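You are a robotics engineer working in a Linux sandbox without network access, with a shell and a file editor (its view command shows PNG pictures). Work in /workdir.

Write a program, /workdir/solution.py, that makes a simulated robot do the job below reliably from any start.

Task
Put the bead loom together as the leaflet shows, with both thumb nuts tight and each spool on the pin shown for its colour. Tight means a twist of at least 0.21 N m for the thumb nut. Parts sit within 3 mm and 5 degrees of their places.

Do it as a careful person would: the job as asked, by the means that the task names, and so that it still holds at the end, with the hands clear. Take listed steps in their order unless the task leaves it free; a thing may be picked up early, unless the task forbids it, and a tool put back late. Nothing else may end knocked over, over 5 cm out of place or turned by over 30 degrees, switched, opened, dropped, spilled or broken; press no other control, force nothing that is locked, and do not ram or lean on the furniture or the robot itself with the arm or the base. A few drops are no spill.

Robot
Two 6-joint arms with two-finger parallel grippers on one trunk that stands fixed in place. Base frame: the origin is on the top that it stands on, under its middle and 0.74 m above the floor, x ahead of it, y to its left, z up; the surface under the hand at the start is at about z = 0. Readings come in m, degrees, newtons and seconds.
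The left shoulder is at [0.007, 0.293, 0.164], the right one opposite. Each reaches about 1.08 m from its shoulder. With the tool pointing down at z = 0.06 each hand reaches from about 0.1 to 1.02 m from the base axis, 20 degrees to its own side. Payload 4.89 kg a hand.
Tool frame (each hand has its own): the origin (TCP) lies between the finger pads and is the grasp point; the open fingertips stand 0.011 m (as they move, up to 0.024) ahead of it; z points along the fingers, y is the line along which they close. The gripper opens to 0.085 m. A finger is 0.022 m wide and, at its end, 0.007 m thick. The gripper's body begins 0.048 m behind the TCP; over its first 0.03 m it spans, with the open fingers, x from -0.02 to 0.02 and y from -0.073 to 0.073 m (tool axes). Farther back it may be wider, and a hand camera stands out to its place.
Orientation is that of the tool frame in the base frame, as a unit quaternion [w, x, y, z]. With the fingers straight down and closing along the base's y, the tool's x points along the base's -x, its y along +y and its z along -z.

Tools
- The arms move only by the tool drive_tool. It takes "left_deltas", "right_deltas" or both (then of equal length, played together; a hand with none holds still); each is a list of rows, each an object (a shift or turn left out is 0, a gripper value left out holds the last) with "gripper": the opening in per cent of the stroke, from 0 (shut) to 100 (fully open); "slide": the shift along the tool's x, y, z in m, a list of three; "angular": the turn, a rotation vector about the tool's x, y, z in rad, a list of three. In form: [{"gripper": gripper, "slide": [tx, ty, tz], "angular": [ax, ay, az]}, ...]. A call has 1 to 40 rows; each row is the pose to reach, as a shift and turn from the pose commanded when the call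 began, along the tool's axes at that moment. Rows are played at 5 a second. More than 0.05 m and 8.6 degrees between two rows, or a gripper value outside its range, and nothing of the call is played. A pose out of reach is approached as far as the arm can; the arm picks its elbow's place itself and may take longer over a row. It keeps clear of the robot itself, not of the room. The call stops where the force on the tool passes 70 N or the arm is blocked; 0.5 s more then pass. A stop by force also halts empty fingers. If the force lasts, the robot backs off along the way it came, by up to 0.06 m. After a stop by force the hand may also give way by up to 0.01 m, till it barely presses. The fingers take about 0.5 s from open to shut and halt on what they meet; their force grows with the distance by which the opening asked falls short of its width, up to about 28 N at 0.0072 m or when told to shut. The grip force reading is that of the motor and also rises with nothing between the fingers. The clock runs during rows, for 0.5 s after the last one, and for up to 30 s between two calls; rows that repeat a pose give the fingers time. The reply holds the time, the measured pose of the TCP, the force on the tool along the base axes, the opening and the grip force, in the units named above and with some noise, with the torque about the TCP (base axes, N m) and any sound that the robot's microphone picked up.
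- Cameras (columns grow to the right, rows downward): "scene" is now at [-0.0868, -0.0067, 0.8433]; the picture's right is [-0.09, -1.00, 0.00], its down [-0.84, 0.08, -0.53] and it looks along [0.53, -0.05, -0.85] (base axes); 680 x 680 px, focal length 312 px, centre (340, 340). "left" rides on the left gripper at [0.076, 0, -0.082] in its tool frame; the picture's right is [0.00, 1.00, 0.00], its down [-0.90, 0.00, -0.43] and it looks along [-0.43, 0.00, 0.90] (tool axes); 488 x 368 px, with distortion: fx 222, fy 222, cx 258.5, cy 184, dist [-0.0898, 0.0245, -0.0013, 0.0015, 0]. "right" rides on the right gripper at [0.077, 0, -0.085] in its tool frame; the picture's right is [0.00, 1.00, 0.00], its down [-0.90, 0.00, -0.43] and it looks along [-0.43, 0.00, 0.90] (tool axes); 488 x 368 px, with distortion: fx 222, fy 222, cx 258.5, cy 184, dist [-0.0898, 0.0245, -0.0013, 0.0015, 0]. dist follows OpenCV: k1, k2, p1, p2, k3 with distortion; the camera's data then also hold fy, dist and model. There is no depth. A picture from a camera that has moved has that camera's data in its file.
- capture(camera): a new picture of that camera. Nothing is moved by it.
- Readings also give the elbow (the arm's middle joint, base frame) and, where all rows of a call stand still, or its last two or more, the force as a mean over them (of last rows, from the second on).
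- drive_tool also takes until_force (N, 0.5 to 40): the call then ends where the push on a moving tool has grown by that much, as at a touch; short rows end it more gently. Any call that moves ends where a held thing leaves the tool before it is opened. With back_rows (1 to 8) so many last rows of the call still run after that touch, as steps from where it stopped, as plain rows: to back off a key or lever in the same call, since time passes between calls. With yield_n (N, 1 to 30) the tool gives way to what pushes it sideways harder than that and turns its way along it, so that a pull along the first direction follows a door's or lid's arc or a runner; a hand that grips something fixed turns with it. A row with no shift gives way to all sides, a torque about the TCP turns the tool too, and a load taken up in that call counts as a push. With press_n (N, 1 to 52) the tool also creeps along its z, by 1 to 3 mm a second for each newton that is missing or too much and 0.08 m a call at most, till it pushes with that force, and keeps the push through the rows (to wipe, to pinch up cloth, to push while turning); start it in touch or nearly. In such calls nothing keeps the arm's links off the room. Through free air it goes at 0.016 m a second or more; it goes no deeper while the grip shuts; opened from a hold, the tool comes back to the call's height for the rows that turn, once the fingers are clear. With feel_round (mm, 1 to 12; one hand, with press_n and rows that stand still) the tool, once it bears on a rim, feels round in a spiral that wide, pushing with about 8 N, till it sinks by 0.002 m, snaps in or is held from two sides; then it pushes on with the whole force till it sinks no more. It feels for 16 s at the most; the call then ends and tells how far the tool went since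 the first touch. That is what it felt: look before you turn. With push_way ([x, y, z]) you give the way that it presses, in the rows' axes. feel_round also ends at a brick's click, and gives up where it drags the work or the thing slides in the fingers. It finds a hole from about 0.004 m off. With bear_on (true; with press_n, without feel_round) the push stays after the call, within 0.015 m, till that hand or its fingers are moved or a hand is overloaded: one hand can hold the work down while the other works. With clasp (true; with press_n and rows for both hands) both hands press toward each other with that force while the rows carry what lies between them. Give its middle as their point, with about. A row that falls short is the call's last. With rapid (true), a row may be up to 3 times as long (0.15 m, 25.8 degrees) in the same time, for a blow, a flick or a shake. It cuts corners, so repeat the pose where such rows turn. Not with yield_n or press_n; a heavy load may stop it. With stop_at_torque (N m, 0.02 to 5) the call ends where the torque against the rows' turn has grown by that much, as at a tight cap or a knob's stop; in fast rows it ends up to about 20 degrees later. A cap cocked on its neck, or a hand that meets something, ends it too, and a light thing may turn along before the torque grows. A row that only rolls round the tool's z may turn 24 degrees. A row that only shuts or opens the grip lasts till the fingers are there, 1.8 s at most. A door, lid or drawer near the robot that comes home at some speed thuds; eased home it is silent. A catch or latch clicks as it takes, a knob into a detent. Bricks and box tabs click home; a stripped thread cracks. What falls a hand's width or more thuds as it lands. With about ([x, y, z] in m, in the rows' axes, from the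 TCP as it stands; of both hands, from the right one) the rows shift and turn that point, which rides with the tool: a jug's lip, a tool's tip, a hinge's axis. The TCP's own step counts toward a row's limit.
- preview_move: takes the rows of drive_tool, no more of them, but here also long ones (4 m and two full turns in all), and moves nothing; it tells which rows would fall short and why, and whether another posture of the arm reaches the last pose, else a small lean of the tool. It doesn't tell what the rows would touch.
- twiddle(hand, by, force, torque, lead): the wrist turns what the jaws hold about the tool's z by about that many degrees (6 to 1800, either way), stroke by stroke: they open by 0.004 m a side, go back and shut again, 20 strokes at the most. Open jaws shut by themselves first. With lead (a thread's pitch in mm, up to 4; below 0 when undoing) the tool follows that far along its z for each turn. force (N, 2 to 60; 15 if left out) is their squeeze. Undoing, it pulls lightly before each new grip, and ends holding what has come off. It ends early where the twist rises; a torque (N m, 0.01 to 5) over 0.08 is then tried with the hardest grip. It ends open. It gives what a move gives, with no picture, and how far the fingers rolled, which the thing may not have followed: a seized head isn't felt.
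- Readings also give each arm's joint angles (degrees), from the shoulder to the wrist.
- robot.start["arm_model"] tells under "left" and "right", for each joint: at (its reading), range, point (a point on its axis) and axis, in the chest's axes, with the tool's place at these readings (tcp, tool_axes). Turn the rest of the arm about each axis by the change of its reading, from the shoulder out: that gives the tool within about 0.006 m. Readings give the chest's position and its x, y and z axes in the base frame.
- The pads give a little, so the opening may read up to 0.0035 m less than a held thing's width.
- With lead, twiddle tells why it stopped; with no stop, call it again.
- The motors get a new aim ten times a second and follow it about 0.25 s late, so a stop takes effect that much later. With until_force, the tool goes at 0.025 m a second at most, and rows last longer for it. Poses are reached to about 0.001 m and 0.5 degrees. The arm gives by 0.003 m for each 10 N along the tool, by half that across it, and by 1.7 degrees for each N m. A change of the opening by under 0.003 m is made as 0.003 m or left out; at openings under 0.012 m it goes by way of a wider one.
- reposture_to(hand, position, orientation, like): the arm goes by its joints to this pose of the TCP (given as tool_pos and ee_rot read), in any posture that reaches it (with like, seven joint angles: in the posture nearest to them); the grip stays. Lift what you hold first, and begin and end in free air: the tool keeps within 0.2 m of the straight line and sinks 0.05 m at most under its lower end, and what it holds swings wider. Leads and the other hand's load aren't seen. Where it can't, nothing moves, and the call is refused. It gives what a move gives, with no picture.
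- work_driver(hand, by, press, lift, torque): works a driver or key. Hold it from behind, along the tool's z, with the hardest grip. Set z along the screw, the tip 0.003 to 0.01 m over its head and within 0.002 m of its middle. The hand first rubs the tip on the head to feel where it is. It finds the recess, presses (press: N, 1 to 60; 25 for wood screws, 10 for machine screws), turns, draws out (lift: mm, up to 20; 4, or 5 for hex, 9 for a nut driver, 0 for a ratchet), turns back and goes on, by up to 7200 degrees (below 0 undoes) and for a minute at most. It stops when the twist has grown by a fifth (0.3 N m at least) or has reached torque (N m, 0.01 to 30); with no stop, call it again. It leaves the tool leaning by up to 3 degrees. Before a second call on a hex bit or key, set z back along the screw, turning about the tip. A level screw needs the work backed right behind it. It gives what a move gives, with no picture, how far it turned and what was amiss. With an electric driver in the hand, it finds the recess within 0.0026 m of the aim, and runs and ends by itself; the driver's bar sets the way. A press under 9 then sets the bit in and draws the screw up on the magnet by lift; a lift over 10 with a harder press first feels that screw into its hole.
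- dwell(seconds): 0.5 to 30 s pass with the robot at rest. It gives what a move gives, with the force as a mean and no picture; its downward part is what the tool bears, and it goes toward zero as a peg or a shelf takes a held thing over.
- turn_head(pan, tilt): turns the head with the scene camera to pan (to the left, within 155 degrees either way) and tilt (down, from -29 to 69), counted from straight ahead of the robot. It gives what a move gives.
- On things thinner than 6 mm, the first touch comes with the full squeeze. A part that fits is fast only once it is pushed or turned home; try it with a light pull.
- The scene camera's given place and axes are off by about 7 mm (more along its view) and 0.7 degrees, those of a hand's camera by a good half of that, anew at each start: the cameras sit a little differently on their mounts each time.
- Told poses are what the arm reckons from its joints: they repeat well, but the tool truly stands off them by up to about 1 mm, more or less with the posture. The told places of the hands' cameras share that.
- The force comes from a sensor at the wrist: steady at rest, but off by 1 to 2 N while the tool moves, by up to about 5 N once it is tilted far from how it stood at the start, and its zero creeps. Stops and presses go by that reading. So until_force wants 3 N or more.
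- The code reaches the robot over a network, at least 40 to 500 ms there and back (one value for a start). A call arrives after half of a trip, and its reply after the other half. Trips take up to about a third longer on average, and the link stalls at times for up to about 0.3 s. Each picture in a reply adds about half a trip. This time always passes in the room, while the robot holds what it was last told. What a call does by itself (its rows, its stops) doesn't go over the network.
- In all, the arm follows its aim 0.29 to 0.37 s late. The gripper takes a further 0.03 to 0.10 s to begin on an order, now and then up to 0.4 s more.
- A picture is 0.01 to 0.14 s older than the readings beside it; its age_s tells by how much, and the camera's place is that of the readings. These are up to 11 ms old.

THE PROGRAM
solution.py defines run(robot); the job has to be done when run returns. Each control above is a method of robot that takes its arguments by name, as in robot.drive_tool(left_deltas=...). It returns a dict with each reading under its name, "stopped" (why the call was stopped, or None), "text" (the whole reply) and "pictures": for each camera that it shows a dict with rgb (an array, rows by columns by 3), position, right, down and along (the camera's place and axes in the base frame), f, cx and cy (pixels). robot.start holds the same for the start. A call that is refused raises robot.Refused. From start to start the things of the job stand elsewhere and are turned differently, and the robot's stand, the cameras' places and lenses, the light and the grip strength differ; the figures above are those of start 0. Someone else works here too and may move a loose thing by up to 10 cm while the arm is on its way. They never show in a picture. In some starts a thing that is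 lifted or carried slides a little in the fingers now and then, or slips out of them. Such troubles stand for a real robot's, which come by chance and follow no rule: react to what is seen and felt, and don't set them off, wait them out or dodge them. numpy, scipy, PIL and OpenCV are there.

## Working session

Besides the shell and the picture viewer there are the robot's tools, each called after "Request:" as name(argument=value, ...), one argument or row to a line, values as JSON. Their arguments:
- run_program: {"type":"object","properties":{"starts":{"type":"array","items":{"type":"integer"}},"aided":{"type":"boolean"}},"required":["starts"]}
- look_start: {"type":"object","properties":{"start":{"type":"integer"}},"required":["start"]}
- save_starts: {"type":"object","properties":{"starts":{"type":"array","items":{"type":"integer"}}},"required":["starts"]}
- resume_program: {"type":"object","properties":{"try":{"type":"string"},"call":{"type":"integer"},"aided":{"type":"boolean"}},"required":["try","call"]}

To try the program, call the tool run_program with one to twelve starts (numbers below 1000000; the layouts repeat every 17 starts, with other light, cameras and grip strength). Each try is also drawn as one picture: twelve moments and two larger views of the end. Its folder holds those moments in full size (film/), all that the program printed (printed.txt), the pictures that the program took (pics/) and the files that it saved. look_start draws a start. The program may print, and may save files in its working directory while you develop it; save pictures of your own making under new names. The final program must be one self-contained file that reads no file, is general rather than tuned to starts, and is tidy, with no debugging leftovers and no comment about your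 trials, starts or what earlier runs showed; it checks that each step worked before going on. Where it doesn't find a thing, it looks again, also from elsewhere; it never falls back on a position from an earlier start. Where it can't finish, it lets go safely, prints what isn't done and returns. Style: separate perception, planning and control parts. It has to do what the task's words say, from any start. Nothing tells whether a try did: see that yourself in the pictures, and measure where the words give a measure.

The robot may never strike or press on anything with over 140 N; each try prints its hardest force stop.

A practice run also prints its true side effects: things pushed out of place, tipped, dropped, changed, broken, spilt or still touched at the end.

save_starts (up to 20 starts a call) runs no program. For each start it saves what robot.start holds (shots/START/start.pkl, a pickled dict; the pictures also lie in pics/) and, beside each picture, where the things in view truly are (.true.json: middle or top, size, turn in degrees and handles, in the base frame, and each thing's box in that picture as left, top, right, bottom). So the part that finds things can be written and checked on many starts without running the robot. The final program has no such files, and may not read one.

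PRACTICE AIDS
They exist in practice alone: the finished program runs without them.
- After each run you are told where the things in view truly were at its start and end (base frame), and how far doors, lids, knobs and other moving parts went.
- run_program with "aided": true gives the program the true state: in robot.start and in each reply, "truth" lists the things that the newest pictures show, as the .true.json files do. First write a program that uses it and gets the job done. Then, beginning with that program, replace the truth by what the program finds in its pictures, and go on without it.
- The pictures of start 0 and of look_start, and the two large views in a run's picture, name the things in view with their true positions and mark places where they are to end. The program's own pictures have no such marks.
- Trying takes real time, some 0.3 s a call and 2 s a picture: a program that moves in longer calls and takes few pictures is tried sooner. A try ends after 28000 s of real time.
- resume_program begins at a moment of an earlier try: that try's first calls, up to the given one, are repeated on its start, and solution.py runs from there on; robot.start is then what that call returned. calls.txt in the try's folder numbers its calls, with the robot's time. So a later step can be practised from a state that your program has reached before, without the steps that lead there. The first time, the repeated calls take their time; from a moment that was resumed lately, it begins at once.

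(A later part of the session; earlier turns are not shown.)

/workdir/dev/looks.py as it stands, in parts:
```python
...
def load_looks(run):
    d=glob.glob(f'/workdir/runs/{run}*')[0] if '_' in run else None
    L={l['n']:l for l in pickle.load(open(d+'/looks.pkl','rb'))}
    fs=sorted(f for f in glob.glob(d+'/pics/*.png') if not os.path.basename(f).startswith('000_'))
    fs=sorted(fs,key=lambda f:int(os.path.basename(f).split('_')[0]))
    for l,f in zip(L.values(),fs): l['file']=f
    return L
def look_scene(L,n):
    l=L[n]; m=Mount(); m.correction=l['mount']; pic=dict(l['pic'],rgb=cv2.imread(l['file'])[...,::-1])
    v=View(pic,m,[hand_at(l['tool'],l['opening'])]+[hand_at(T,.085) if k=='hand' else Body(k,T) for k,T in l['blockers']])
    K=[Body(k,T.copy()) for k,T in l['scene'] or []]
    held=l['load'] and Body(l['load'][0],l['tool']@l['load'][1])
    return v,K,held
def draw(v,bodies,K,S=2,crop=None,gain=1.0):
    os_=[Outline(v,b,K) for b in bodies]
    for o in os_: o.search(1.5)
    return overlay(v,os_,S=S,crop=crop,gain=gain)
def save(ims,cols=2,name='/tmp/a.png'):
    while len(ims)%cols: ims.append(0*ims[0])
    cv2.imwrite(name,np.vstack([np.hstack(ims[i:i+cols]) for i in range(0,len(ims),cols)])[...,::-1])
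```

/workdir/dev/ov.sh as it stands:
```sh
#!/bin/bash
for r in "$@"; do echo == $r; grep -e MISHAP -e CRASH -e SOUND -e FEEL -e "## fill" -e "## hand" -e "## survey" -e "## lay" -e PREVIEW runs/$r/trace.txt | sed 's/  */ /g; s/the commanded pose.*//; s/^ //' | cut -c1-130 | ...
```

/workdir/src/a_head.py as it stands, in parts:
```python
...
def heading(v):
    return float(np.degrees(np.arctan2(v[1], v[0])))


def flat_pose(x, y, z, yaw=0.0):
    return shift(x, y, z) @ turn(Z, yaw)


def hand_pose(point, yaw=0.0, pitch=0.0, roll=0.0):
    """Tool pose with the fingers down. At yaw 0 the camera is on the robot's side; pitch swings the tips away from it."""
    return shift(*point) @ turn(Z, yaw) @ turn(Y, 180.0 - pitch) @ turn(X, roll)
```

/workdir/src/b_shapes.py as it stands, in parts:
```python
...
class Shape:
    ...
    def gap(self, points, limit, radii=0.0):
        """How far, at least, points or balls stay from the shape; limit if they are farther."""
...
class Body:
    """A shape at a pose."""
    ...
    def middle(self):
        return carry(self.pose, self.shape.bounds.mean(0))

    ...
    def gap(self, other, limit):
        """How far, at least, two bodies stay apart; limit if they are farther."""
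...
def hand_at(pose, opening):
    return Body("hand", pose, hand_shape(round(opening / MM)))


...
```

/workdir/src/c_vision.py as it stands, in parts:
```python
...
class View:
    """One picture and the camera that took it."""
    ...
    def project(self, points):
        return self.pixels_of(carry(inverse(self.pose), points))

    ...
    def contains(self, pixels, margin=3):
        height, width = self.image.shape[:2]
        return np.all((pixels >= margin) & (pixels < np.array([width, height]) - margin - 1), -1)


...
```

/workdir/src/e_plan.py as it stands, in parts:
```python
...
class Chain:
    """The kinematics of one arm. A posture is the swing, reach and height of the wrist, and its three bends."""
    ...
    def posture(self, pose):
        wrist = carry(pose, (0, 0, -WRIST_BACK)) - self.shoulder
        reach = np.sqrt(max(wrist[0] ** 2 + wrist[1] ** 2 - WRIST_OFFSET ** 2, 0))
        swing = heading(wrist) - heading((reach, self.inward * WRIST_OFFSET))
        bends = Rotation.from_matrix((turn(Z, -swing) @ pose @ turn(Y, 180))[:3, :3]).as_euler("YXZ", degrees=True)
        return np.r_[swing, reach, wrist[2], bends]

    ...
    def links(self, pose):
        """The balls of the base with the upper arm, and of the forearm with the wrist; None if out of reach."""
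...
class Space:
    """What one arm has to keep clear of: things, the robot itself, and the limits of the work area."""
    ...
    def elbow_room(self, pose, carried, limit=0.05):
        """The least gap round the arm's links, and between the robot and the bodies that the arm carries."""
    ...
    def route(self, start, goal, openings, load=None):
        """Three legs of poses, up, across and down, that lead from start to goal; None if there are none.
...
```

Request:
run_program(
  starts=[44,43,45,47,48,50,38,41,49,39],
  aided=true,
)

```text
start 44: the program ran to its end; ended at 896 s after 421 calls; force stops 0; side effects: none; picture: runs/017_start44/film.png
truly, at the start (base frame, m): loom bed middle [0.321, -0.095, 0.024], turned 94.0 degrees; end frame middle [0.423, 0.173, 0.044], turned 169.0 degrees; warp roller middle [0.432, 0.263, 0.021], turned -89.0 degrees; spring comb middle [0.431, 0.329, 0.025], turned -89.0 degrees; thread spool middle [0.346, 0.307, 0.027], turned 49.0 degrees; end frame middle [0.435, -0.342, 0.044], turned 0.0 degrees; warp roller middle [0.438, -0.47, 0.021], turned -87.0 degrees; spring comb middle [0.435, -0.5, 0.025], turned -90.0 degrees; thread spool middle [0.357, -0.381, 0.027], turned 79.0 degrees; bead dish middle [0.329, -0.472, 0.019], turned -90.0 degrees; thumb nut middle [0.313, 0.246, 0.017], turned 6.0 degrees; thumb nut middle [0.349, -0.322, 0.017], turned 111.0 degrees; leaflet middle [0.621, -0.036, 0.133], turned -91.0 degrees; parts board middle [0.393, 0.238, 0.009], turned -89.0 degrees
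truly, at the end (base frame, m): loom bed middle [0.324, -0.095, 0.024], turned 94.0 degrees; end frame middle [0.316, 0.019, 0.053], turned 94.0 degrees; warp roller middle [0.315, 0.051, 0.068], turned 94.0 degrees; spring comb middle [0.316, 0.026, 0.088], turned -86.0 degrees; thread spool middle [0.286, -0.06, 0.036], turned 97.0 degrees; end frame middle [0.332, -0.21, 0.053], turned -86.0 degrees; warp roller middle [0.335, -0.241, 0.068], turned -86.0 degrees; spring comb middle [0.333, -0.216, 0.088], turned -86.0 degrees; thread spool middle [0.291, -0.135, 0.036], turned 168.0 degrees; bead dish middle [0.349, -0.094, 0.028], turned 6.0 degrees; thumb nut middle [0.318, -0.01, 0.036], turned -8.0 degrees; thumb nut middle [0.33, -0.18, 0.036], turned -137.0 degrees; parts board middle [0.399, -0.407, 0.009], turned -91.0 degrees; parts board middle [0.393, 0.239, 0.009], turned -89.0 degrees; washing basket middle [0.225, 0.69, 0.03], turned -90.0 degrees
The loom is put together.

start 43: the program ran to its end; ended at 732 s after 421 calls; force stops 0; side effects: none; picture: runs/017_start43/film.png
truly, at the start (base frame, m): loom bed middle [0.27, 0.053, 0.024], turned -84.0 degrees; end frame middle [0.335, 0.322, 0.044], turned 0.0 degrees; warp roller middle [0.335, 0.414, 0.021], turned -90.0 degrees; spring comb middle [0.335, 0.48, 0.025], turned -90.0 degrees; thread spool middle [0.23, 0.421, 0.027], turned 160.0 degrees; end frame middle [0.371, -0.215, 0.044], turned -172.0 degrees; warp roller middle [0.331, -0.289, 0.021], turned -87.0 degrees; spring comb middle [0.335, -0.355, 0.025], turned -87.0 degrees; thread spool middle [0.381, -0.072, 0.018], turned 48.0 degrees; bead dish middle [0.227, -0.333, 0.019], turned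 -87.0 degrees; thumb nut middle [0.228, 0.331, 0.017], turned -103.0 degrees; thumb nut middle [0.225, -0.195, 0.017], turned -61.0 degrees; leaflet middle [0.52, 0.065, 0.133], turned -90.0 degrees; parts board middle [0.289, -0.268, 0.009], turned -87.0 degrees; parts board middle [0.295, 0.39, 0.009], turned -90.0 degrees
truly, at the end (base frame, m): loom bed middle [0.272, 0.053, 0.024], turned -84.0 degrees; end frame middle [0.261, 0.168, 0.053], turned 95.0 degrees; warp roller middle [0.259, 0.199, 0.068], turned -84.0 degrees; spring comb middle [0.335, 0.48, 0.025], turned -90.0 degrees; thread spool middle [0.312, 0.019, 0.036], turned -44.0 degrees; end frame middle [0.284, -0.061, 0.053], turned -85.0 degrees; warp roller middle [0.287, -0.092, 0.068], turned -85.0 degrees; spring comb middle [0.285, -0.067, 0.088], turned -85.0 degrees; thread spool middle [0.305, 0.095, 0.036], turned 144.0 degrees; bead dish middle [0.249, 0.051, 0.028], turned -61.0 degrees; thumb nut middle [0.264, 0.138, 0.036], turned -159.0 degrees; thumb nut middle [0.225, -0.195, 0.017], turned -61.0 degrees; parts board middle [0.295, 0.39, 0.009], turned -90.0 degrees; parts board middle [0.289, -0.268, 0.009], turned -87.0 degrees; leaflet middle [0.52, 0.065, 0.133], turned -90.0 degrees
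Not done: right thumb nut, left comb

start 45: the program ran to its end; ended at 885 s after 438 calls; force stops 0; side effects: none; picture: runs/017_start45/film.png
truly, at the start (base frame, m): loom bed middle [0.237, -0.039, 0.024], turned -94.0 degrees; end frame middle [0.341, 0.237, 0.044], turned -65.0 degrees; warp roller middle [0.194, 0.356, 0.02], turned 55.0 degrees; spring comb middle [0.335, 0.38, 0.025], turned -90.0 degrees; thread spool middle [0.347, 0.124, 0.018], turned 129.0 degrees; end frame middle [0.335, -0.292, 0.044], turned 0.0 degrees; warp roller middle [0.335, -0.384, 0.021], turned -90.0 degrees; spring comb middle [0.335, -0.45, 0.025], turned -90.0 degrees; thread spool middle [0.215, -0.318, 0.027], turned -156.0 degrees; bead dish middle [0.229, -0.422, 0.019], turned -90.0 degrees; thumb nut middle [0.195, 0.213, 0.017], turned -156.0 degrees; thumb nut middle [0.223, -0.275, 0.017], turned 90.0 degrees; leaflet middle [0.524, -0.067, 0.133], turned -88.0 degrees; parts board middle [0.295, -0.36, 0.009], turned -90.0 degrees
truly, at the end (base frame, m): loom bed middle [0.243, -0.041, 0.024], turned -93.0 degrees; end frame middle [0.25, 0.073, 0.053], turned 86.0 degrees; warp roller middle [0.253, 0.104, 0.068], turned 86.0 degrees; spring comb middle [0.251, 0.079, 0.088], turned -94.0 degrees; thread spool middle [0.277, -0.082, 0.036], turned 38.0 degrees; end frame middle [0.237, -0.156, 0.053], turned -94.0 degrees; warp roller middle [0.236, -0.187, 0.068], turned -94.0 degrees; spring comb middle [0.237, -0.163, 0.088], turned -94.0 degrees; thread spool middle [0.281, -0.006, 0.036], turned -114.0 degrees; bead dish middle [0.219, -0.04, 0.028], turned 72.0 degrees; thumb nut middle [0.248, 0.043, 0.036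], turned -160.0 degrees; thumb nut middle [0.238, -0.126, 0.036], turned 82.0 degrees; parts board middle [0.295, -0.36, 0.009], turned -90.0 degrees; parts board middle [0.295, 0.289, 0.009], turned -90.0 degrees; leaflet middle [0.524, -0.067, 0.133], turned -88.0 degrees; club t-shirt middle [0.241, 0.739, 0.04], its own corners (two of the hem, then the upper outer ends) [[0.23, 0.775, 0.006], [0.216, 0.751, 0.006], [0.26, 0.667, 0.005], [0.176, 0.842, 0.005]], the middle of its top edge [0.269, 0.796, 0.008], 19% lying open
The loom is put together.

start 47: the program ran to its end; ended at 894 s after 459 calls; force stops 0; side effects: none; picture: runs/017_start47/film.png
truly, at the start (base frame, m): loom bed middle [0.244, -0.024, 0.024], turned -91.0 degrees; end frame middle [0.335, 0.222, 0.044], turned 0.0 degrees; warp roller middle [0.335, 0.314, 0.021], turned -90.0 degrees; spring comb middle [0.335, 0.38, 0.025], turned -90.0 degrees; thread spool middle [0.2, 0.362, 0.027], turned 125.0 degrees; end frame middle [0.332, -0.284, 0.044], turned -1.0 degrees; warp roller middle [0.331, -0.376, 0.021], turned -91.0 degrees; spring comb middle [0.329, -0.442, 0.025], turned -91.0 degrees; thumb nut middle [0.198, 0.281, 0.017], turned -88.0 degrees; thumb nut middle [0.221, -0.265, 0.017], turned 89.0 degrees; leaflet middle [0.529, -0.066, 0.133], turned -90.0 degrees; parts board middle [0.291, -0.351, 0.009], turned -91.0 degrees; parts board middle [0.295, 0.29, 0.009], turned -90.0 degrees
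truly, at the end (base frame, m): loom bed middle [0.246, -0.022, 0.024], turned -91.0 degrees; end frame middle [0.248, 0.093, 0.053], turned 89.0 degrees; warp roller middle [0.248, 0.125, 0.068], turned 89.0 degrees; spring comb middle [0.248, 0.1, 0.088], turned -91.0 degrees; thread spool middle [0.281, -0.06, 0.036], turned -161.0 degrees; end frame middle [0.244, -0.137, 0.053], turned -91.0 degrees; warp roller middle [0.243, -0.168, 0.068], turned -91.0 degrees; spring comb middle [0.243, -0.143, 0.088], turned 89.0 degrees; thread spool middle [0.283, 0.016, 0.036], turned 147.0 degrees; bead dish middle [0.221, -0.021, 0.028], turned -68.0 degrees; thumb nut middle [0.248, 0.063, 0.036], turned -131.0 degrees; thumb nut middle [0.244, -0.107, 0.036], turned 122.0 degrees; parts board middle [0.291, -0.351, 0.009], turned -91.0 degrees; parts board middle [0.295, 0.29, 0.009], turned -90.0 degrees; leaflet middle [0.529, -0.066, 0.133], turned -90.0 degrees; club t-shirt middle [0.241, 0.739, 0.04], its own corners (two of the hem, then the upper outer ends) [[0.23, 0.775, 0.006], [0.216, 0.751, 0.006], [0.26, 0.667, 0.005], [0.176, 0.842, 0.005]], the middle of its top edge [0.269, 0.796, 0.008], 19% lying open
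The loom is put together.

start 48: the program ran to its end; ended at 901 s after 431 calls; force stops 0; side effects: none; picture: runs/017_start48/film.png
truly, at the start (base frame, m): loom bed middle [0.254, -0.082, 0.024], turned -93.0 degrees; end frame middle [0.335, 0.172, 0.044], turned 0.0 degrees; warp roller middle [0.335, 0.264, 0.021], turned -90.0 degrees; spring comb middle [0.335, 0.33, 0.025], turned -90.0 degrees; thread spool middle [0.194, 0.217, 0.027], turned -17.0 degrees; end frame middle [0.327, -0.347, 0.044], turned -4.0 degrees; warp roller middle [0.32, -0.439, 0.021], turned -94.0 degrees; spring comb middle [0.314, -0.505, 0.025], turned -94.0 degrees; thread spool middle [0.239, -0.368, 0.027], turned 51.0 degrees; bead dish middle [0.211, -0.469, 0.019], turned -94.0 degrees; thumb nut middle [0.218, 0.266, 0.017], turned 32.0 degrees; thumb nut middle [0.205, -0.299, 0.017], turned 164.0 degrees; leaflet middle [0.523, -0.085, 0.133], turned -88.0 degrees; parts board middle [0.281, -0.412, 0.009], turned -94.0 degrees
truly, at the end (base frame, m): loom bed middle [0.255, -0.077, 0.024], turned -93.0 degrees; end frame middle [0.261, 0.038, 0.053], turned 87.0 degrees; warp roller middle [0.263, 0.069, 0.068], turned 87.0 degrees; spring comb middle [0.262, 0.044, 0.088], turned -93.0 degrees; thread spool middle [0.289, -0.117, 0.036], turned -149.0 degrees; end frame middle [0.249, -0.192, 0.053], turned -93.0 degrees; warp roller middle [0.248, -0.224, 0.068], turned -93.0 degrees; spring comb middle [0.249, -0.199, 0.088], turned -93.0 degrees; thread spool middle [0.294, -0.042, 0.036], turned -102.0 degrees; bead dish middle [0.231, -0.076, 0.028], turned -138.0 degrees; thumb nut middle [0.26, 0.007, 0.036],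 turned -111.0 degrees; thumb nut middle [0.25, -0.162, 0.036], turned 170.0 degrees; parts board middle [0.281, -0.412, 0.009], turned -94.0 degrees; parts board middle [0.295, 0.24, 0.009], turned -90.0 degrees; leaflet middle [0.523, -0.085, 0.133], turned -88.0 degrees; club t-shirt middle [0.242, 0.689, 0.04], its own corners (two of the hem, then the upper outer ends) [[0.23, 0.725, 0.006], [0.216, 0.701, 0.006], [0.26, 0.617, 0.005], [0.176, 0.792, 0.005]], the middle of its top edge [0.269, 0.746, 0.008], 19% lying open
The loom is put together.

start 50: the program ran to its end; ended at 947 s after 433 calls; force stops 0; side effects: none; picture: runs/017_start50/film.png
truly, at the start (base frame, m): loom bed middle [0.235, 0.021, 0.024], turned -84.0 degrees; end frame middle [0.335, 0.272, 0.044], turned 0.0 degrees; warp roller middle [0.335, 0.364, 0.021], turned -90.0 degrees; spring comb middle [0.335, 0.43, 0.025], turned -90.0 degrees; thread spool middle [0.372, 0.146, 0.018], turned 57.0 degrees; end frame middle [0.335, -0.242, 0.044], turned 0.0 degrees; warp roller middle [0.335, -0.334, 0.021], turned -90.0 degrees; spring comb middle [0.335, -0.4, 0.025], turned -90.0 degrees; thread spool middle [0.24, -0.288, 0.027], turned -135.0 degrees; bead dish middle [0.229, -0.372, 0.019], turned -90.0 degrees; thumb nut middle [0.239, 0.313, 0.017], turned 1.0 degrees; thumb nut middle [0.23, -0.205, 0.017], turned -53.0 degrees; leaflet middle [0.525, 0.015, 0.133], turned -90.0 degrees; parts board middle [0.295, -0.31, 0.009], turned -90.0 degrees; leaflet middle [0.519, -0.315, 0.813], turned -90.0 degrees; parts board middle [0.295, 0.34, 0.009], turned -90.0 degrees
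truly, at the end (base frame, m): loom bed middle [0.241, 0.018, 0.024], turned -88.0 degrees; end frame middle [0.238, 0.132, 0.053], turned 92.0 degrees; warp roller middle [0.237, 0.164, 0.068], turned 92.0 degrees; spring comb middle [0.237, 0.139, 0.088], turned -88.0 degrees; thread spool middle [0.279, -0.018, 0.036], turned -32.0 degrees; end frame middle [0.246, -0.097, 0.053], turned -88.0 degrees; warp roller middle [0.247, -0.128, 0.068], turned -88.0 degrees; spring comb middle [0.246, -0.104, 0.088], turned -88.0 degrees; thread spool middle [0.276, 0.057, 0.036], turned 57.0 degrees; bead dish middle [0.218, 0.016, 0.028], turned 107.0 degrees; thumb nut middle [0.238, 0.103, 0.036], turned -79.0 degrees; thumb nut middle [0.244, -0.067, 0.036], turned 73.0 degrees; parts board middle [0.295, 0.34, 0.009], turned -90.0 degrees; parts board middle [0.296, -0.311, 0.009], turned -90.0 degrees; leaflet middle [0.525, 0.015, 0.133], turned -90.0 degrees
The loom is put together.

start 38: the program ran to its end; ended at 941 s after 459 calls; force stops 0; side effects: none; picture: runs/017_start38/film.png
truly, at the start (base frame, m): loom bed middle [0.171, 0.065, 0.024], turned 104.0 degrees; end frame middle [0.286, 0.322, 0.044], turned 0.0 degrees; warp roller middle [0.286, 0.414, 0.021], turned -90.0 degrees; spring comb middle [0.286, 0.48, 0.025], turned -90.0 degrees; thread spool middle [0.184, 0.46, 0.027], turned 97.0 degrees; end frame middle [0.285, -0.192, 0.044], turned 0.0 degrees; warp roller middle [0.285, -0.284, 0.021], turned -90.0 degrees; spring comb middle [0.285, -0.35, 0.025], turned -90.0 degrees; thread spool middle [0.16, -0.225, 0.027], turned -72.0 degrees; bead dish middle [0.179, -0.322, 0.019], turned -90.0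 degrees; thumb nut middle [0.312, 0.198, 0.008], turned 123.0 degrees; thumb nut middle [0.191, -0.16, 0.017], turned -55.0 degrees; leaflet middle [0.47, 0.065, 0.133], turned -90.0 degrees; leaflet middle [0.469, -0.265, 0.813], turned -90.0 degrees; parts board middle [0.245, -0.26, 0.009], turned -90.0 degrees
truly, at the end (base frame, m): loom bed middle [0.178, 0.06, 0.024], turned 104.0 degrees; end frame middle [0.151, 0.171, 0.053], turned 104.0 degrees; warp roller middle [0.144, 0.202, 0.068], turned 104.0 degrees; spring comb middle [0.15, 0.178, 0.088], turned 105.0 degrees; thread spool middle [0.134, 0.088, 0.036], turned 66.0 degrees; end frame middle [0.206, -0.051, 0.053], turned -76.0 degrees; warp roller middle [0.213, -0.082, 0.068], turned -76.0 degrees; spring comb middle [0.209, -0.058, 0.088], turned 104.0 degrees; thread spool middle [0.153, 0.014, 0.036], turned -163.0 degrees; bead dish middle [0.202, 0.066, 0.028], turned -110.0 degrees; thumb nut middle [0.157, 0.143, 0.036], turned 131.0 degrees; thumb nut middle [0.199, -0.022, 0.036], turned 18.0 degrees; parts board middle [0.246, 0.39, 0.009], turned -90.0 degrees; parts board middle [0.245, -0.26, 0.009], turned -90.0 degrees; leaflet middle [0.47, 0.065, 0.133], turned -90.0 degrees
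The loom is put together.

start 41: the program ran to its end; ended at 1005 s after 537 calls; force stops 0; side effects: none; picture: runs/017_start41/film.png
truly, at the start (base frame, m): loom bed middle [0.232, -0.035, 0.024], turned -87.0 degrees; end frame middle [0.285, 0.222, 0.044], turned 0.0 degrees; warp roller middle [0.285, 0.314, 0.021], turned -90.0 degrees; spring comb middle [0.285, 0.38, 0.025], turned -90.0 degrees; thread spool middle [0.18, 0.324, 0.027], turned 76.0 degrees; end frame middle [0.286, -0.292, 0.044], turned 0.0 degrees; warp roller middle [0.322, -0.425, 0.02], turned 94.0 degrees; spring comb middle [0.286, -0.45, 0.025], turned -90.0 degrees; thread spool middle [0.196, -0.359, 0.027], turned -113.0 degrees; bead dish middle [0.18, -0.422, 0.019], turned -90.0 degrees; thumb nut middle [0.15, 0.256, 0.017], turned 135.0 degrees; thumb nut middle [0.188, -0.287, 0.017], turned -178.0 degrees; leaflet middle [0.481, -0.022, 0.133], turned -90.0 degrees; parts board middle [0.246, -0.36, 0.009], turned -90.0 degrees
truly, at the end (base frame, m): loom bed middle [0.242, -0.039, 0.024], turned -88.0 degrees; end frame middle [0.238, 0.075, 0.053], turned 91.0 degrees; warp roller middle [0.238, 0.107, 0.068], turned 91.0 degrees; spring comb middle [0.238, 0.082, 0.088], turned 91.0 degrees; thread spool middle [0.278, -0.076, 0.036], turned -149.0 degrees; end frame middle [0.245, -0.155, 0.053], turned -88.0 degrees; warp roller middle [0.247, -0.186, 0.068], turned 92.0 degrees; spring comb middle [0.246, -0.161, 0.088], turned 92.0 degrees; thread spool middle [0.276, -0.001, 0.036], turned 83.0 degrees; bead dish middle [0.217, -0.041, 0.028], turned -169.0 degrees; thumb nut middle [0.239, 0.046, 0.036], turned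 110.0 degrees; thumb nut middle [0.244, -0.124, 0.036], turned -169.0 degrees; parts board middle [0.246, -0.361, 0.009], turned -90.0 degrees; parts board middle [0.245, 0.29, 0.009], turned -90.0 degrees; leaflet middle [0.481, -0.022, 0.133], turned -90.0 degrees
The loom is put together.

start 49: the program ran to its end; ended at 822 s after 426 calls; force stops 0; side effects: none; picture: runs/017_start49/film.png
truly, at the start (base frame, m): loom bed middle [0.24, -0.103, 0.024], turned -130.0 degrees; end frame middle [0.335, 0.172, 0.044], turned 0.0 degrees; warp roller middle [0.335, 0.264, 0.021], turned -90.0 degrees; spring comb middle [0.335, 0.33, 0.025], turned -90.0 degrees; thread spool middle [0.247, 0.086, 0.013], turned -6.0 degrees; end frame middle [0.335, -0.342, 0.044], turned 0.0 degrees; warp roller middle [0.335, -0.434, 0.021], turned -90.0 degrees; spring comb middle [0.335, -0.5, 0.025], turned -90.0 degrees; thread spool middle [0.242, -0.387, 0.027], turned -23.0 degrees; bead dish middle [0.229, -0.472, 0.019], turned -90.0 degrees; thumb nut middle [0.227, 0.282, 0.017], turned 75.0 degrees; thumb nut middle [0.202, -0.319, 0.017], turned 58.0 degrees; leaflet middle [0.526, -0.1, 0.133], turned -89.0 degrees; parts board middle [0.295, -0.41, 0.009], turned -90.0 degrees
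truly, at the end (base frame, m): loom bed middle [0.241, -0.098, 0.024], turned -130.0 degrees; end frame middle [0.315, -0.01, 0.053], turned 50.0 degrees; warp roller middle [0.336, 0.013, 0.068], turned -130.0 degrees; spring comb middle [0.319, -0.005, 0.088], turned -130.0 degrees; thread spool middle [0.245, -0.15, 0.036], turned 126.0 degrees; end frame middle [0.169, -0.187, 0.053], turned -130.0 degrees; warp roller middle [0.149, -0.212, 0.068], turned 50.0 degrees; spring comb middle [0.165, -0.192, 0.088], turned -130.0 degrees; thread spool middle [0.293, -0.092, 0.036], turned -3.0 degrees; bead dish middle [0.223, -0.082, 0.028], turned 60.0 degrees; thumb nut middle [0.296, -0.033, 0.036], turned 27.0 degrees; thumb nut middle [0.187, -0.164, 0.036], turned 150.0 degrees; parts board middle [0.292, -0.406, 0.009], turned -90.0 degrees; parts board middle [0.295, 0.24, 0.009], turned -90.0 degrees; leaflet middle [0.526, -0.1, 0.133], turned -89.0 degrees; club t-shirt middle [0.242, 0.689, 0.04], its own corners (two of the hem, then the upper outer ends) [[0.23, 0.725, 0.006], [0.216, 0.701, 0.006], [0.26, 0.617, 0.005], [0.176, 0.792, 0.005]], the middle of its top edge [0.269, 0.746, 0.008], 19% lying open
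The loom is put together.

start 39: the program ran to its end; ended at 954 s after 505 calls; force stops 0; side effects: none; picture: runs/017_start39/film.png
truly, at the start (base frame, m): loom bed middle [0.33, -0.045, 0.024], turned -86.0 degrees; end frame middle [0.445, 0.226, 0.044], turned 56.0 degrees; warp roller middle [0.342, 0.302, 0.021], turned -12.0 degrees; spring comb middle [0.435, 0.38, 0.025], turned -90.0 degrees; thread spool middle [0.476, 0.114, 0.018], turned -26.0 degrees; end frame middle [0.435, -0.292, 0.044], turned 0.0 degrees; warp roller middle [0.435, -0.384, 0.021], turned -90.0 degrees; spring comb middle [0.435, -0.45, 0.025], turned -90.0 degrees; thread spool middle [0.347, -0.356, 0.027], turned 86.0 degrees; bead dish middle [0.329, -0.422, 0.019], turned -90.0 degrees; thumb nut middle [0.342, 0.201, 0.017], turned 135.0 degrees; thumb nut middle [0.306, -0.279, 0.017], turned 86.0 degrees; leaflet middle [0.62, -0.035, 0.133], turned -90.0 degrees; parts board middle [0.395, -0.36, 0.009], turned -90.0 degrees; parts board middle [0.395, 0.29, 0.009], turned -90.0 degrees
truly, at the end (base frame, m): loom bed middle [0.333, -0.045, 0.024], turned -86.0 degrees; end frame middle [0.325, 0.07, 0.053], turned 95.0 degrees; warp roller middle [0.323, 0.101, 0.068], turned -85.0 degrees; spring comb middle [0.324, 0.077, 0.088], turned -85.0 degrees; thread spool middle [0.373, -0.08, 0.036], turned -116.0 degrees; end frame middle [0.342, -0.159, 0.053], turned -86.0 degrees; warp roller middle [0.345, -0.191, 0.068], turned -86.0 degrees; spring comb middle [0.342, -0.166, 0.088], turned -86.0 degrees; thread spool middle [0.367, -0.005, 0.036], turned -46.0 degrees; bead dish middle [0.309, -0.047, 0.028], turned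 -123.0 degrees; thumb nut middle [0.327, 0.04, 0.036], turned 120.0 degrees; thumb nut middle [0.34, -0.129, 0.036], turned -131.0 degrees; parts board middle [0.394, -0.359, 0.009], turned -89.0 degrees; parts board middle [0.401, 0.291, 0.009], turned -89.0 degrees
The loom is put together.
```

```bash
cd /workdir; cat /tmp/all8.out | tr '\n' ';'; echo; dev/ov.sh $(ls runs | grep ^017) | sed 's/\[[0-9]* \(left\|right\|red\|blue\|bead\) [a-z]*\] *//g' | grep -v -e "^ *$" -e "2 3 ## survey" | cut -c1-120 | grep -v "FEEL it sank"
```

```text
5 roller 2.1/1 0.66/401 9.9s;5 comb 4.6/2/-1 0.67/469 4.1s;7 comb 3.1/2/1 0.74/699 1.1s;10 dish 2.1/1 0.96/315 2.3s;10 roller 2.7/1 0.73/275 9.9s;10 comb 5.1/2/0 0.67/268 1.9s;12 nut 4.2/106 0.73/499 3.8s;15 comb 2.3/1/0 0.74/503 2.5s;16 dish 2.5/1 0.96/385 1.9s; 41s 47s 52s 271s 62s 53s 53s 39s 37s 43s 45s 240s 85s 53s 47s 57s;
== 017_start38
   2 4 ## survey
   325 676 FEEL ['the left tool went since the first touch: [0.0008, 0.0004, -0.0001]']
== 017_start39
   2 4 ## survey
   183 372 FEEL ['the right tool went since the first touch: [-0.001, 0.0, -0.001]']
   282 576 SOUND ['heard: thud']
   282 576 MISHAP the left arm was stopped: stopped in row 6 (left hand): the held thing left the tool; 
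   309 642 FEEL ['the left tool went since the first touch: [-0.0005, 0.0004, -0.0001]']
   328 666 SOUND ['heard: thud']
   328 666 MISHAP the left arm was stopped: stopped in row 16 (left hand): the held thing left the tool; 
   371 728 MISHAP the right arm was stopped: stopped in row 4 (right hand): the held thing left the tool; 
   462 891 FEEL ['the left tool went since the first touch: [0.0004, 0.0002, -0.0005]']
== 017_start41
   307 626 FEEL ['the left tool went since the first touch: [0.0006, -0.0003, 0.0]']
   357 722 FEEL ['the right tool went since the first touch: [0.0001, 0.0002, 0.0]']
   401 794 SOUND ['heard: thud']
   401 794 MISHAP the left arm was stopped: stopped in row 12 (left hand): the held thing left the tool; 
   428 862 FEEL ['the left tool went since the first touch: [-0.0004, 0.0003, 0.0001]']
   462 910 MISHAP the dish does not go in
   462 910 ## lay_aside
   476 922 MISHAP the dish does not go in
   476 922 ## lay_aside
   490 933 MISHAP the dish does not go in
== 017_start43
   100 185 FEEL ['the left tool went since the first touch: [0.0011, 0.0004, -0.0002]']
   168 340 MISHAP the right arm finds no way
   239 446 MISHAP the comb is not where it was
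   248 458 MISHAP the comb cannot be gripped where it lies
== 017_start44
   2 4 ## survey
   354 779 FEEL ['the right tool went since the first touch: [0.0003, 0.0007, -0.0001]']
== 017_start45
   283 582 MISHAP there is no room to grip the roller that way
   301 635 FEEL ['the left tool went since the first touch: [-0.0002, 0.0003, -0.0001]']
== 017_start47
   2 4 ## survey
   45 74 MISHAP the frame is not where it was
   92 154 MISHAP the left arm was stopped: stopped in row 32 (left hand): the held thing left the tool; 
   200 401 FEEL ['the right tool went since the first touch: [0.0003, 0.0, 0.0001]']
== 017_start48
   2 4 ## survey
   348 747 FEEL ['the right tool went since the first touch: [0.0007, 0.0, 0.0]']
== 017_start49
   2 4 ## survey
   376 748 FEEL ['the left tool went since the first touch: [0.0001, 0.0006, -0.0001]']
   392 769 MISHAP there is no room to grip the dish that way
== 017_start50
   2 4 ## survey
   183 410 FEEL ['the right tool went since the first touch: [-0.0011, -0.0007, -0.0001]']
   407 890 FEEL ['the right tool went since the first touch: [0.0004, 0.0005, -0.0003]']
```

```bash
cd /workdir; cat dev/tr.sh; grep -v -e play -e grip runs/017_start43/trace.txt | awk '$1>=39 && $1<=40 || $1>=166 && $1<=170 || $1>=230 && $1<=262' | sed 's/  */ /g' | cut -c1-200 | uniq -c | head -70
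```

```text
#!/bin/bash
# tr.sh run_start [from call] [to call] : condensed trace
awk -v a=${2:-0} -v b=${3:-99999} '($1+0>=a && $1+0<=b) || $1 !~ /^[0-9]+$/' /workdir/runs/$1/trace.txt | grep -v -e "  play " -e " find " -e "  grip " | sed -e 's/TRUE-est/T/; s/  */ /g' | cut -c1-${W:-190}
      1  39 39 find frame (372.3,-214.8,8.6 y-172.4 t0.0) (0.829576899961447, 1748)
      1  39 39 find frame (335.2,322.8,8.2 y-0.1 t0.1) (0.8368506409792111, 1468)
      1  39 39 find red (382.0,-71.7,18.2 y0.0 t0.0) (0.8290806579598571, 683)
      1  39 39 find blue (230.2,422.1,26.7 y-0.5 t0.0) (0.904964170742251, 331)
      1  39 39 find dish (227.3,-333.5,9.0 y-4.1 t0.0) (0.9738884919382313, 496)
      1  39 39 find roller (335.5,415.0,20.2 y90.1 t0.0) (0.7304125848564395, 409)
      1  39 39 find roller (331.7,-289.2,20.5 y93.7 t0.0) (0.7060660027522431, 603)
      1  39 39 find comb (335.6,-355.5,8.9 y93.6 t0.0) (0.7264683701876872, 870)
      1  39 39 find comb (346.0,479.9,17.1 y92.0 t6.8) (0.5351474025599359, 437)
      1  39 39 find nut (225.5,-195.1,9.0 y0.0 t0.0) (0.8622502091816158, 518)
      1  39 39 find nut (228.4,331.5,8.8 y-1.1 t0.0) (0.8894886104914571, 344)
      1  39 39 ## fill right end frame
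      1  39 39 plan frame (372.3,-214.8,8.6 y-172.4 t0.0) -> (281.7,-61.1,18.2 y-84.1 t0.1) cost 0.0 g0.0 w12 take (360.3,-178.1,76.1 y-172.4 t0.0) put (244.6,-71.9,85.7 y-84.1 t0.1) op 28/28 0.3s
      1 168 340 MISHAP the right arm finds no way
      1 168 340 ## recover
      1 168 340 ## fill right thumb nut
      1 168 340 plan nut (225.5,-195.1,9.0 y-150.0 t0.0) -> (281.0,-31.7,33.9 y-84.1 t0.1) cost 0.5 g0.0 w28 take (225.5,-195.1,36.9 y-180.0 t0.0) put (281.0,-31.7,61.8 y-84.1 t0.1) op 44/44 0.4s
      1 233 437 track True ['0.95/147', '0.72/209', '0.94/77'] bed [-0.18 -0.15 -0.19|-0.0 0.0 -0.1] seat [0.06 -0.21 -0.12|-0.0 -0.1 -0.3] TRUE-est [-0.8 -0.5 0.5] yaw -85.0 tilt 0
      1 233 437 settle2 roller 0.83 303 [0.16 -0.10 -0.01|0.0 0.0 0.4] (258.9,199.9,67.4 y95.7 t0.1) TRUE-est [ 0.1 -0.9 0.6] yaw -84.0 tilt 9
      1 233 437 ## fill left comb
      1 233 437 plan comb (346.0,479.9,17.1 y92.0 t6.8) -> (261.1,174.9,71.5 y95.5 t0.1) cost 0.3 g0.0 w6 take (348.0,476.1,53.3 y-177.7 t6.8) put (261.2,175.0,107.9 y-174.5 t0.1) op 22/22 0.0s
      1 236 442 glance comb 0.41 194 (346.0,479.9,17.1 y92.0 t6.8)
      1 239 446 settle2 comb 0.40 284 [-2.71 7.69 -0.11|0.0 0.0 0.4] (338.4,476.9,17.1 y92.4 t6.8) TRUE-est [-4.3 4.7 -7.7] yaw -90.0 tilt 0
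      1 239 446 MISHAP the comb is not where it was
      1 239 446 ## recover
      1 248 458 settle3 roller 0.00 0 [0.00 0.00 0.00|0.0 0.0 0.0] (258.8,198.0,67.5 y95.4 t0.1) TRUE-est [0.2 1. 0.5] yaw -84.0 tilt 9
      1 248 458 settle3 roller 0.00 0 [0.00 0.00 0.00|0.0 0.0 0.0] (286.6,-94.7,67.8 y-84.6 t0.1) TRUE-est [0.4 2.7 0.2] yaw -85.0 tilt 9
      1 248 458 glance comb 0.32 431 (346.0,479.9,17.1 y92.0 t6.8)
      1 248 458 find comb (335.3,480.1,8.7 y89.7 t0.0) (0.6404128074645996, 481)
      1 248 458 ## fill left comb
      1 248 458 plan comb (335.3,480.1,8.7 y89.7 t0.0) None 0.6s
      2 248 458 plan comb (335.3,480.1,8.7 y89.7 t0.0) None 0.5s
      1 248 458 plan comb (335.3,480.1,8.7 y89.7 t0.0) None 0.4s
      1 248 458 ## recover
      1 257 471 settle3 roller 0.90 7 [-0.14 0.35 -0.00|-0.0 0.0 0.1] (258.1,198.0,67.5 y95.6 t0.1) TRUE-est [0.9 1. 0.5] yaw -84.0 tilt 9
      1 257 471 settle3 roller 0.00 0 [0.00 0.00 0.00|0.0 0.0 0.0] (286.3,-94.5,67.8 y-84.6 t0.1) TRUE-est [0.7 2.5 0.2] yaw -85.0 tilt 9
      1 257 471 ## fill left comb
      1 257 471 plan comb (335.3,480.1,8.7 y89.7 t0.0) None 0.5s
      1 257 471 plan comb (335.3,480.1,8.7 y89.7 t0.0) None 0.4s
      1 257 471 plan comb (335.3,480.1,8.7 y89.7 t0.0) None 0.5s
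      1 257 471 plan comb (335.3,480.1,8.7 y89.7 t0.0) None 0.4s
      1 257 471 ## recover
```

```bash
cd /workdir; awk '$1>=160 && $1<=168' runs/017_start43/trace.txt | sed 's/  */ /g' | cut -c1-170 | uniq -c | head -14; cat dev/looks.py; python3 - <<'E'
exec(open('/workdir/dev/looks.py').read())
L=load_looks('017_start43'); print([ (n,L[n]['side'][0]) for n in L if n<60 or 230<n<250])
E
```

```text
      1 160 329 play l 37 {'press_n': 12, 'stop_at_torque': 0.33} (265.7,138.4,55.7 y-175.4 t0.1) e [ 0.26 0.09 -0. ] F [ 0.7 -0.9 -0.1] Tz -0.14 op 27.2 stopped in row..the amou
      1 161 330 grip 37 -> 37.2 F [ 0.1 -0.1 0.2] 0.0
      1 162 332 play l 2 {} (265.7,138.3,57.8 y-173.8 t0.1) e [0.27 0.04 0.05] F [ 0.1 -0.4 -0.3] Tz -0.02 op 37.2 
      1 163 333 play l 3 {} (265.5,138.6,118.0 y-173.8 t0.1) e [0.17 0.19 0.15] F [-0.3 -0.3 -0.2] Tz -0.01 op 37.2 
      1 163 333 ## fill right thumb nut
      1 163 333 plan nut (225.5,-195.1,9.0 y0.0 t0.0) -> (281.0,-31.7,33.9 y-84.1 t0.1) cost 0.5 g0.0 w28 take (225.5,-195.1,36.9 y-150.0 t0.0) put (281.0,-31.7,61.8 y-84.1 t0.1)
      1 165 336 play l 10 {'rapid': True} (359.8,379.5,280.3 y179.9 t0.2) e [-0.1 -0.25 0.15] F [ 0.2 -0.3 -0.6] Tz -0.02 op 37.2 
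      1 167 340 play r 15 {'rapid': True} (244.1,-228.0,125.4 y-59.9 t9.9) e [-0.07 -0.18 -0.16] F [1.4 0.6 0.6] Tz 0.06 op 85.2 
      1 168 340 MISHAP the right arm finds no way
      1 168 340 ## recover
      1 168 340 ## fill right thumb nut
      1 168 340 plan nut (225.5,-195.1,9.0 y-150.0 t0.0) -> (281.0,-31.7,33.9 y-84.1 t0.1) cost 0.5 g0.0 w28 take (225.5,-195.1,36.9 y-180.0 t0.0) put (281.0,-31.7,61.8 y-84.1 t0
# usage: exec; L=load_looks(run); v,K,held=look_scene(L,n)
exec(open('/workdir/dev/lib.py').read())
def load_looks(run):
    d=glob.glob(f'/workdir/runs/{run}*')[0] if '_' in run else None
    L={l['n']:l for l in pickle.load(open(d+'/looks.pkl','rb'))}
    fs=sorted(f for f in glob.glob(d+'/pics/*.png') if not os.path.basename(f).startswith('000_'))
    fs=sorted(fs,key=lambda f:int(os.path.basename(f).split('_')[0]))
    for l,f in zip(L.values(),fs): l['file']=f
    return L
def look_scene(L,n):
    l=L[n]; m=Mount(); m.correction=l['mount']; pic=dict(l['pic'],rgb=cv2.imread(l['file'])[...,::-1])
    v=View(pic,m,[hand_at(l['tool'],l['opening'])]+[hand_at(T,.085) if k=='hand' else Body(k,T) for k,T in l['blockers']])
    K=[Body(k,T.copy()) for k,T in l['scene'] or []]
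    held=l['load'] and Body(l['load'][0],l['tool']@l['load'][1])
    return v,K,held
def draw(v,bodies,K,S=2,crop=None,gain=1.0):
    os_=[Outline(v,b,K) for b in bodies]
    for o in os_: o.search(1.5)
    return overlay(v,os_,S=S,crop=crop,gain=gain)
def save(ims,cols=2,name='/tmp/a.png'):
    while len(ims)%cols: ims.append(0*ims[0])
    cv2.imwrite(name,np.vstack([np.hstack(ims[i:i+cols]) for i in range(0,len(ims),cols)])[...,::-1])
[(7, 'l'), (10, 'l'), (13, 'l'), (16, 'l'), (19, 'l'), (22, 'l'), (27, 'r'), (30, 'r'), (33, 'r'), (36, 'r'), (39, 'r'), (42, 'r'), (45, 'r'), (52, 'r'), (58, 'r'), (233, 'l'), (236, 'l'), (239, 'l'), (242, 'l'), (245, 'l'), (248, 'l')]
```

```bash
cd /workdir; cat > /tmp/t37.py <<'E'
exec(open('/workdir/dev/looks.py').read())
L=load_looks('017_start43'); _,K,_=look_scene(L,242); comb=[b for b in K if b.kind=='comb' and b.middle[1]>0][0]; good=Body('comb',flat_pose(.335,.48,.009,90)); K=[b for b in look_scene(L,42)[1] if b.kind!='comb']
ims=[]
for n in (10,13,16,19,22,236,239,245):
    v=look_scene(L,n)[0]
    if n<40: v.mount.correction=L[236]['mount']; v=View(dict(L[n]['pic'],rgb=v.image.astype(np.uint8)),v.mount,v.blockers)
    if v.contains(v.project(good.middle)): ims.append(draw(v,[good],K,S=3,crop=(330,300)))
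save(ims,4)
# route
v,K,_=look_scene(L,167); ch=Chain(np.array([.06,-.42,.164])); oc=Chain(np.array([.06,.42,.164])); park=hand_pose((.36,.38,.28))
sp=Space(ch,K+[hand_at(park,.085)],oc.links(park),np.array([(-.15,-.58,-1),(.58,.67,.66)]))
start=L[167]['tool'] if 167 in L else None
E
sed -i 's/look_scene(L,167)/look_scene(L,168)/; s/L\[167\]\[.tool.\] if 167 in L else None/L[168]["tool"]/' /tmp/t37.py; cat >> /tmp/t37.py <<'E'
nut=[b for b in K if b.kind=='nut' and b.middle[1]<0][0]; goal=hand_pose((.2255,-.1951,.0369+.045),-180+180)
for yaw in (0,30,60,-30):
    goal=hand_pose((.2255,-.1951,.0369+.045),yaw); print(yaw,heading(goal[:3,0]),ch.posture(start).round(2),ch.posture(goal).round(2),sp.route(start,goal,(.085,.044)) is not None)
for p,op in ((start,.085),(goal,.044)): print([(t.kind,round(hand_at(p,op).gap(t,.05)*1000)) for t in sp.things if hand_at(p,op).gap(t,.05)<.05],sp.elbow_room(p,[hand_at(p,op)]))
E
python3 /tmp/t37.py; sed -n 166,172p runs/017_start43/calls.txt
```

```text
0 180.0 [  5.79   0.22   0.2    3.91   9.15 114.65] [ 24.97   0.24   0.16  -0.     0.   -24.97] False
30 -150.0 [  5.79   0.22   0.2    3.91   9.15 114.65] [24.97  0.24  0.16 -0.    0.    5.03] False
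60 -120.00000000000001 [  5.79   0.22   0.2    3.91   9.15 114.65] [24.97  0.24  0.16 -0.    0.   35.03] False
-30 150.0 [  5.79   0.22   0.2    3.91   9.15 114.65] [ 24.97   0.24   0.16  -0.    -0.   -54.97] False
[] 0.05
[('bed', 42), ('nut', 35), ('frame', 34)] 0.029341156174336414
166 336.4 s preview_move
167 340.1 s drive_tool
168 340.2 s capture
169 341.6 s preview_move
170 343.3 s drive_tool
171 343.4 s capture
172 346.6 s preview_move
```

View /tmp/a.png

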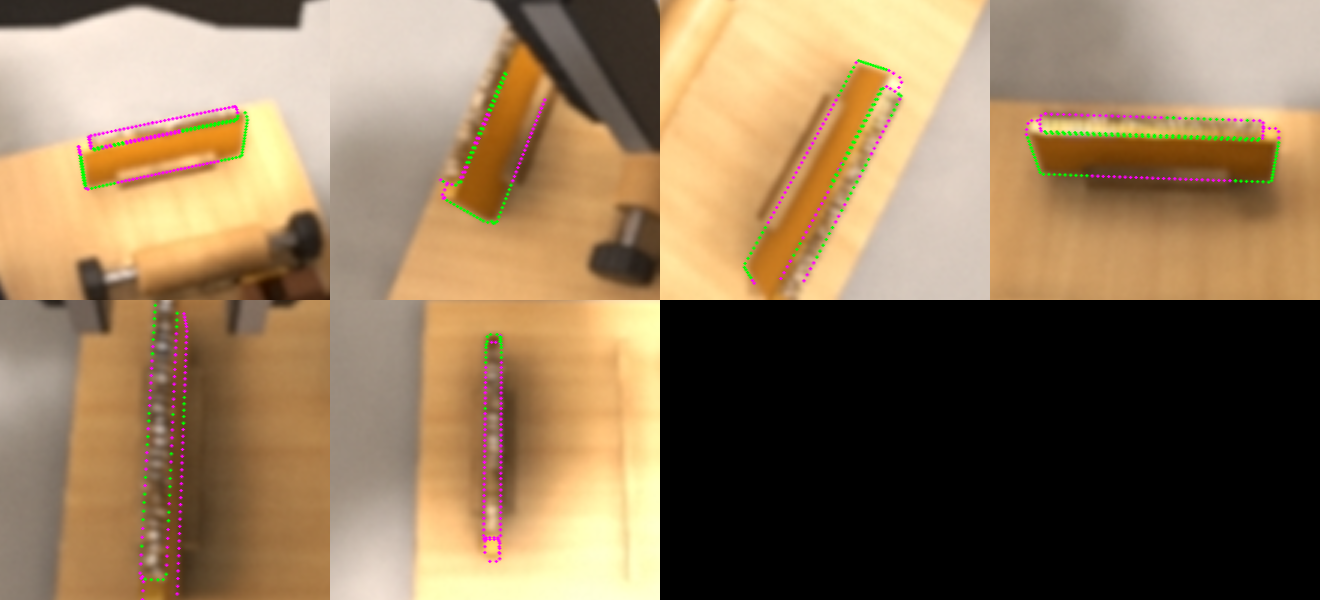

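```bash
cd /workdir; W=175 dev/tr.sh 017_start41 432 515 | grep -v -e "settle3 \(frame\|roller\|comb\|nut\|red\|blue\)" | head -50; awk '$1>=455 && $1<=462' runs/017_start41/trace.txt | grep play | sed 's/  */ /g' | cut -c1-170
```

```text
436 869 track True ['0.87/114', '0.66/36', '0.61/174'] bed [0.31 -0.66 -0.15|0.0 -0.0 0.2] seat [0.16 -0.51 -0.15|0.0 -0.0 0.2] T [-0.8 0. -0.3] yaw -88.0 tilt 0
436 869 settle2 blue 0.83 182 [-0.63 -0.22 0.06|0.0 -0.1 0.0] (279.7,-75.3,36.4 y-88.3 t0.0) T [-1.7 0.3 -0.4] yaw -149.0 tilt 0
436 869 ## fill bead dish
436 869 plan dish (179.6,-422.9,8.9 y0.0 t0.0) None 1.0s
436 869 plan dish (179.6,-422.9,8.9 y0.0 t0.0) None 3.3s
436 869 plan dish (179.6,-422.9,8.9 y0.0 t0.0) -> (124.0,-184.0,0.0 y0.0 t0.0) cost 13.3 g0.3 w48 take (194.8,-422.9,34.2 y0.0 t45.0) put (109.3,-180.1,25.3 y165.0 t45.0) op 6
444 884 settle2 dish 0.81 72 [-0.67 -3.07 -0.03|0.0 0.0 -0.0] (178.9,-426.0,8.9 y0.0 t0.0) T [1.1 3. 0.1] yaw -90.0 tilt 0
451 900 sight dish 0.04/26 load [-0.00 0.00 -0.00|0.0 -0.0 0.0] T [-3. 1.2 0.3] yaw 79.0 tilt 52
453 902 lower dish at [-0.16 0.54 14.09]
455 903 sight dish 0.07/25 load [-0.00 -0.00 0.00|0.0 -0.0 0.0] T [-4. 1.4 0.2] yaw 79.0 tilt 51
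457 905 lower dish at [ 0.04 0.74 13.99]
459 906 sight dish 0.04/25 load [0.00 -0.00 -0.00|-0.0 0.0 0.0] T [-2.9 1.1 -0.2] yaw 79.0 tilt 52
461 909 lower dish at [-0.26 0.64 13.99]
462 910 MISHAP the dish does not go in
462 910 ## recover
462 910 ## lay_aside
465 911 sight dish 0.05/25 load [-0.00 -0.00 0.00|-0.0 -0.0 0.0] T [-3.5 0.5 -0.1] yaw 79.0 tilt 52
467 914 lower dish at [-0.76 0.04 13.89]
469 915 sight dish 0.04/25 load [0.00 0.00 0.00|0.0 -0.0 -0.0] T [-3.4 1. 0. ] yaw 79.0 tilt 51
471 917 lower dish at [ 0.44 -0.06 13.99]
473 918 sight dish 0.06/25 load [-0.00 0.00 -0.00|0.0 -0.0 0.0] T [-3.3 1.3 -0.5] yaw 79.0 tilt 51
475 921 lower dish at [ 0.44 0.34 14.09]
476 922 MISHAP the dish does not go in
476 922 ## lay_aside
479 923 sight dish 0.05/26 load [0.00 0.00 0.00|-0.0 0.0 -0.0] T [-3.4 1.6 -0.2] yaw 79.0 tilt 51
481 925 lower dish at [-0.36 1.24 13.99]
483 926 sight dish 0.05/26 load [0.00 0.00 0.00|-0.0 -0.0 -0.0] T [-3.5 0.6 -0. ] yaw 79.0 tilt 51
485 929 lower dish at [ 0.04 0.84 14.09]
487 930 sight dish 0.07/26 load [0.00 -0.00 0.00|-0.0 0.0 -0.0] T [-2.9 1. 0.3] yaw 79.0 tilt 51
489 932 lower dish at [ 0.04 0.44 14.19]
490 933 MISHAP the dish does not go in
503 948 glance dish 0.21 479 (123.8,-183.4,14.2 y165.2 t0.3)
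503 948 ## fill bead dish
503 948 plan dish (103.1,-180.9,0.0 y-2.7 t0.0) -> (217.6,-41.1,18.6 y-88.3 t0.1) cost 1.6 g0.7 w48 take (109.5,-181.2,33.8 y177.3 t15.0) put (217.4,-34.8,52.3 y-88.3 t15.0) o
506 954 glance dish 0.56 222 (103.1,-180.9,0.0 y-2.7 t0.0)
509 959 settle2 dish 0.72 433 [1.09 -0.11 -0.05|0.0 0.0 -3.8] (104.2,-181.1,-0.0 y-6.5 t0.0) T [-1.2 1.1 0. ] yaw 87.0 tilt 0
456 904 play r 2 {} (108.8,-179.3,39.2 y165.1 t46.0) e [-0.01 0.09 1.06] F [ 1. -1.5 7.7] Tz 0.04 op 47.6 
457 905 play r 18 {'until_force': 4} (108.9,-179.2,39.4 y165.2 t45.6) e [0.04 0.1 0.63] F [ 1.8 -0.5 2. ] Tz 0.01 op 47.6 stopped in row..ose now lies on the row's line, 
458 906 play r 2 {} (108.8,-179.1,41.7 y164.6 t45.1) e [-0.03 0.1 0.46] F [ 0.7 -0.7 -0.5] Tz 0.03 op 47.6 
460 908 play r 2 {} (108.6,-179.5,39.1 y165.1 t46.0) e [-0.15 0.27 1.07] F [ 1.2 -0.6 8.8] Tz 0.01 op 47.6 
461 909 play r 18 {'until_force': 4} (108.6,-179.3,39.4 y165.0 t45.7) e [-0.07 0.24 0.69] F [ 1.4 -0.5 2.7] Tz 0.05 op 47.6 stopped in row..ose now lies on the row's line
462 910 play r 2 {} (109.2,-179.7,40.5 y165.1 t45.6) e [ 0.26 -0.08 -0.11] F [ 0.8 -0.3 -0.1] Tz 0.01 op 47.6 
```

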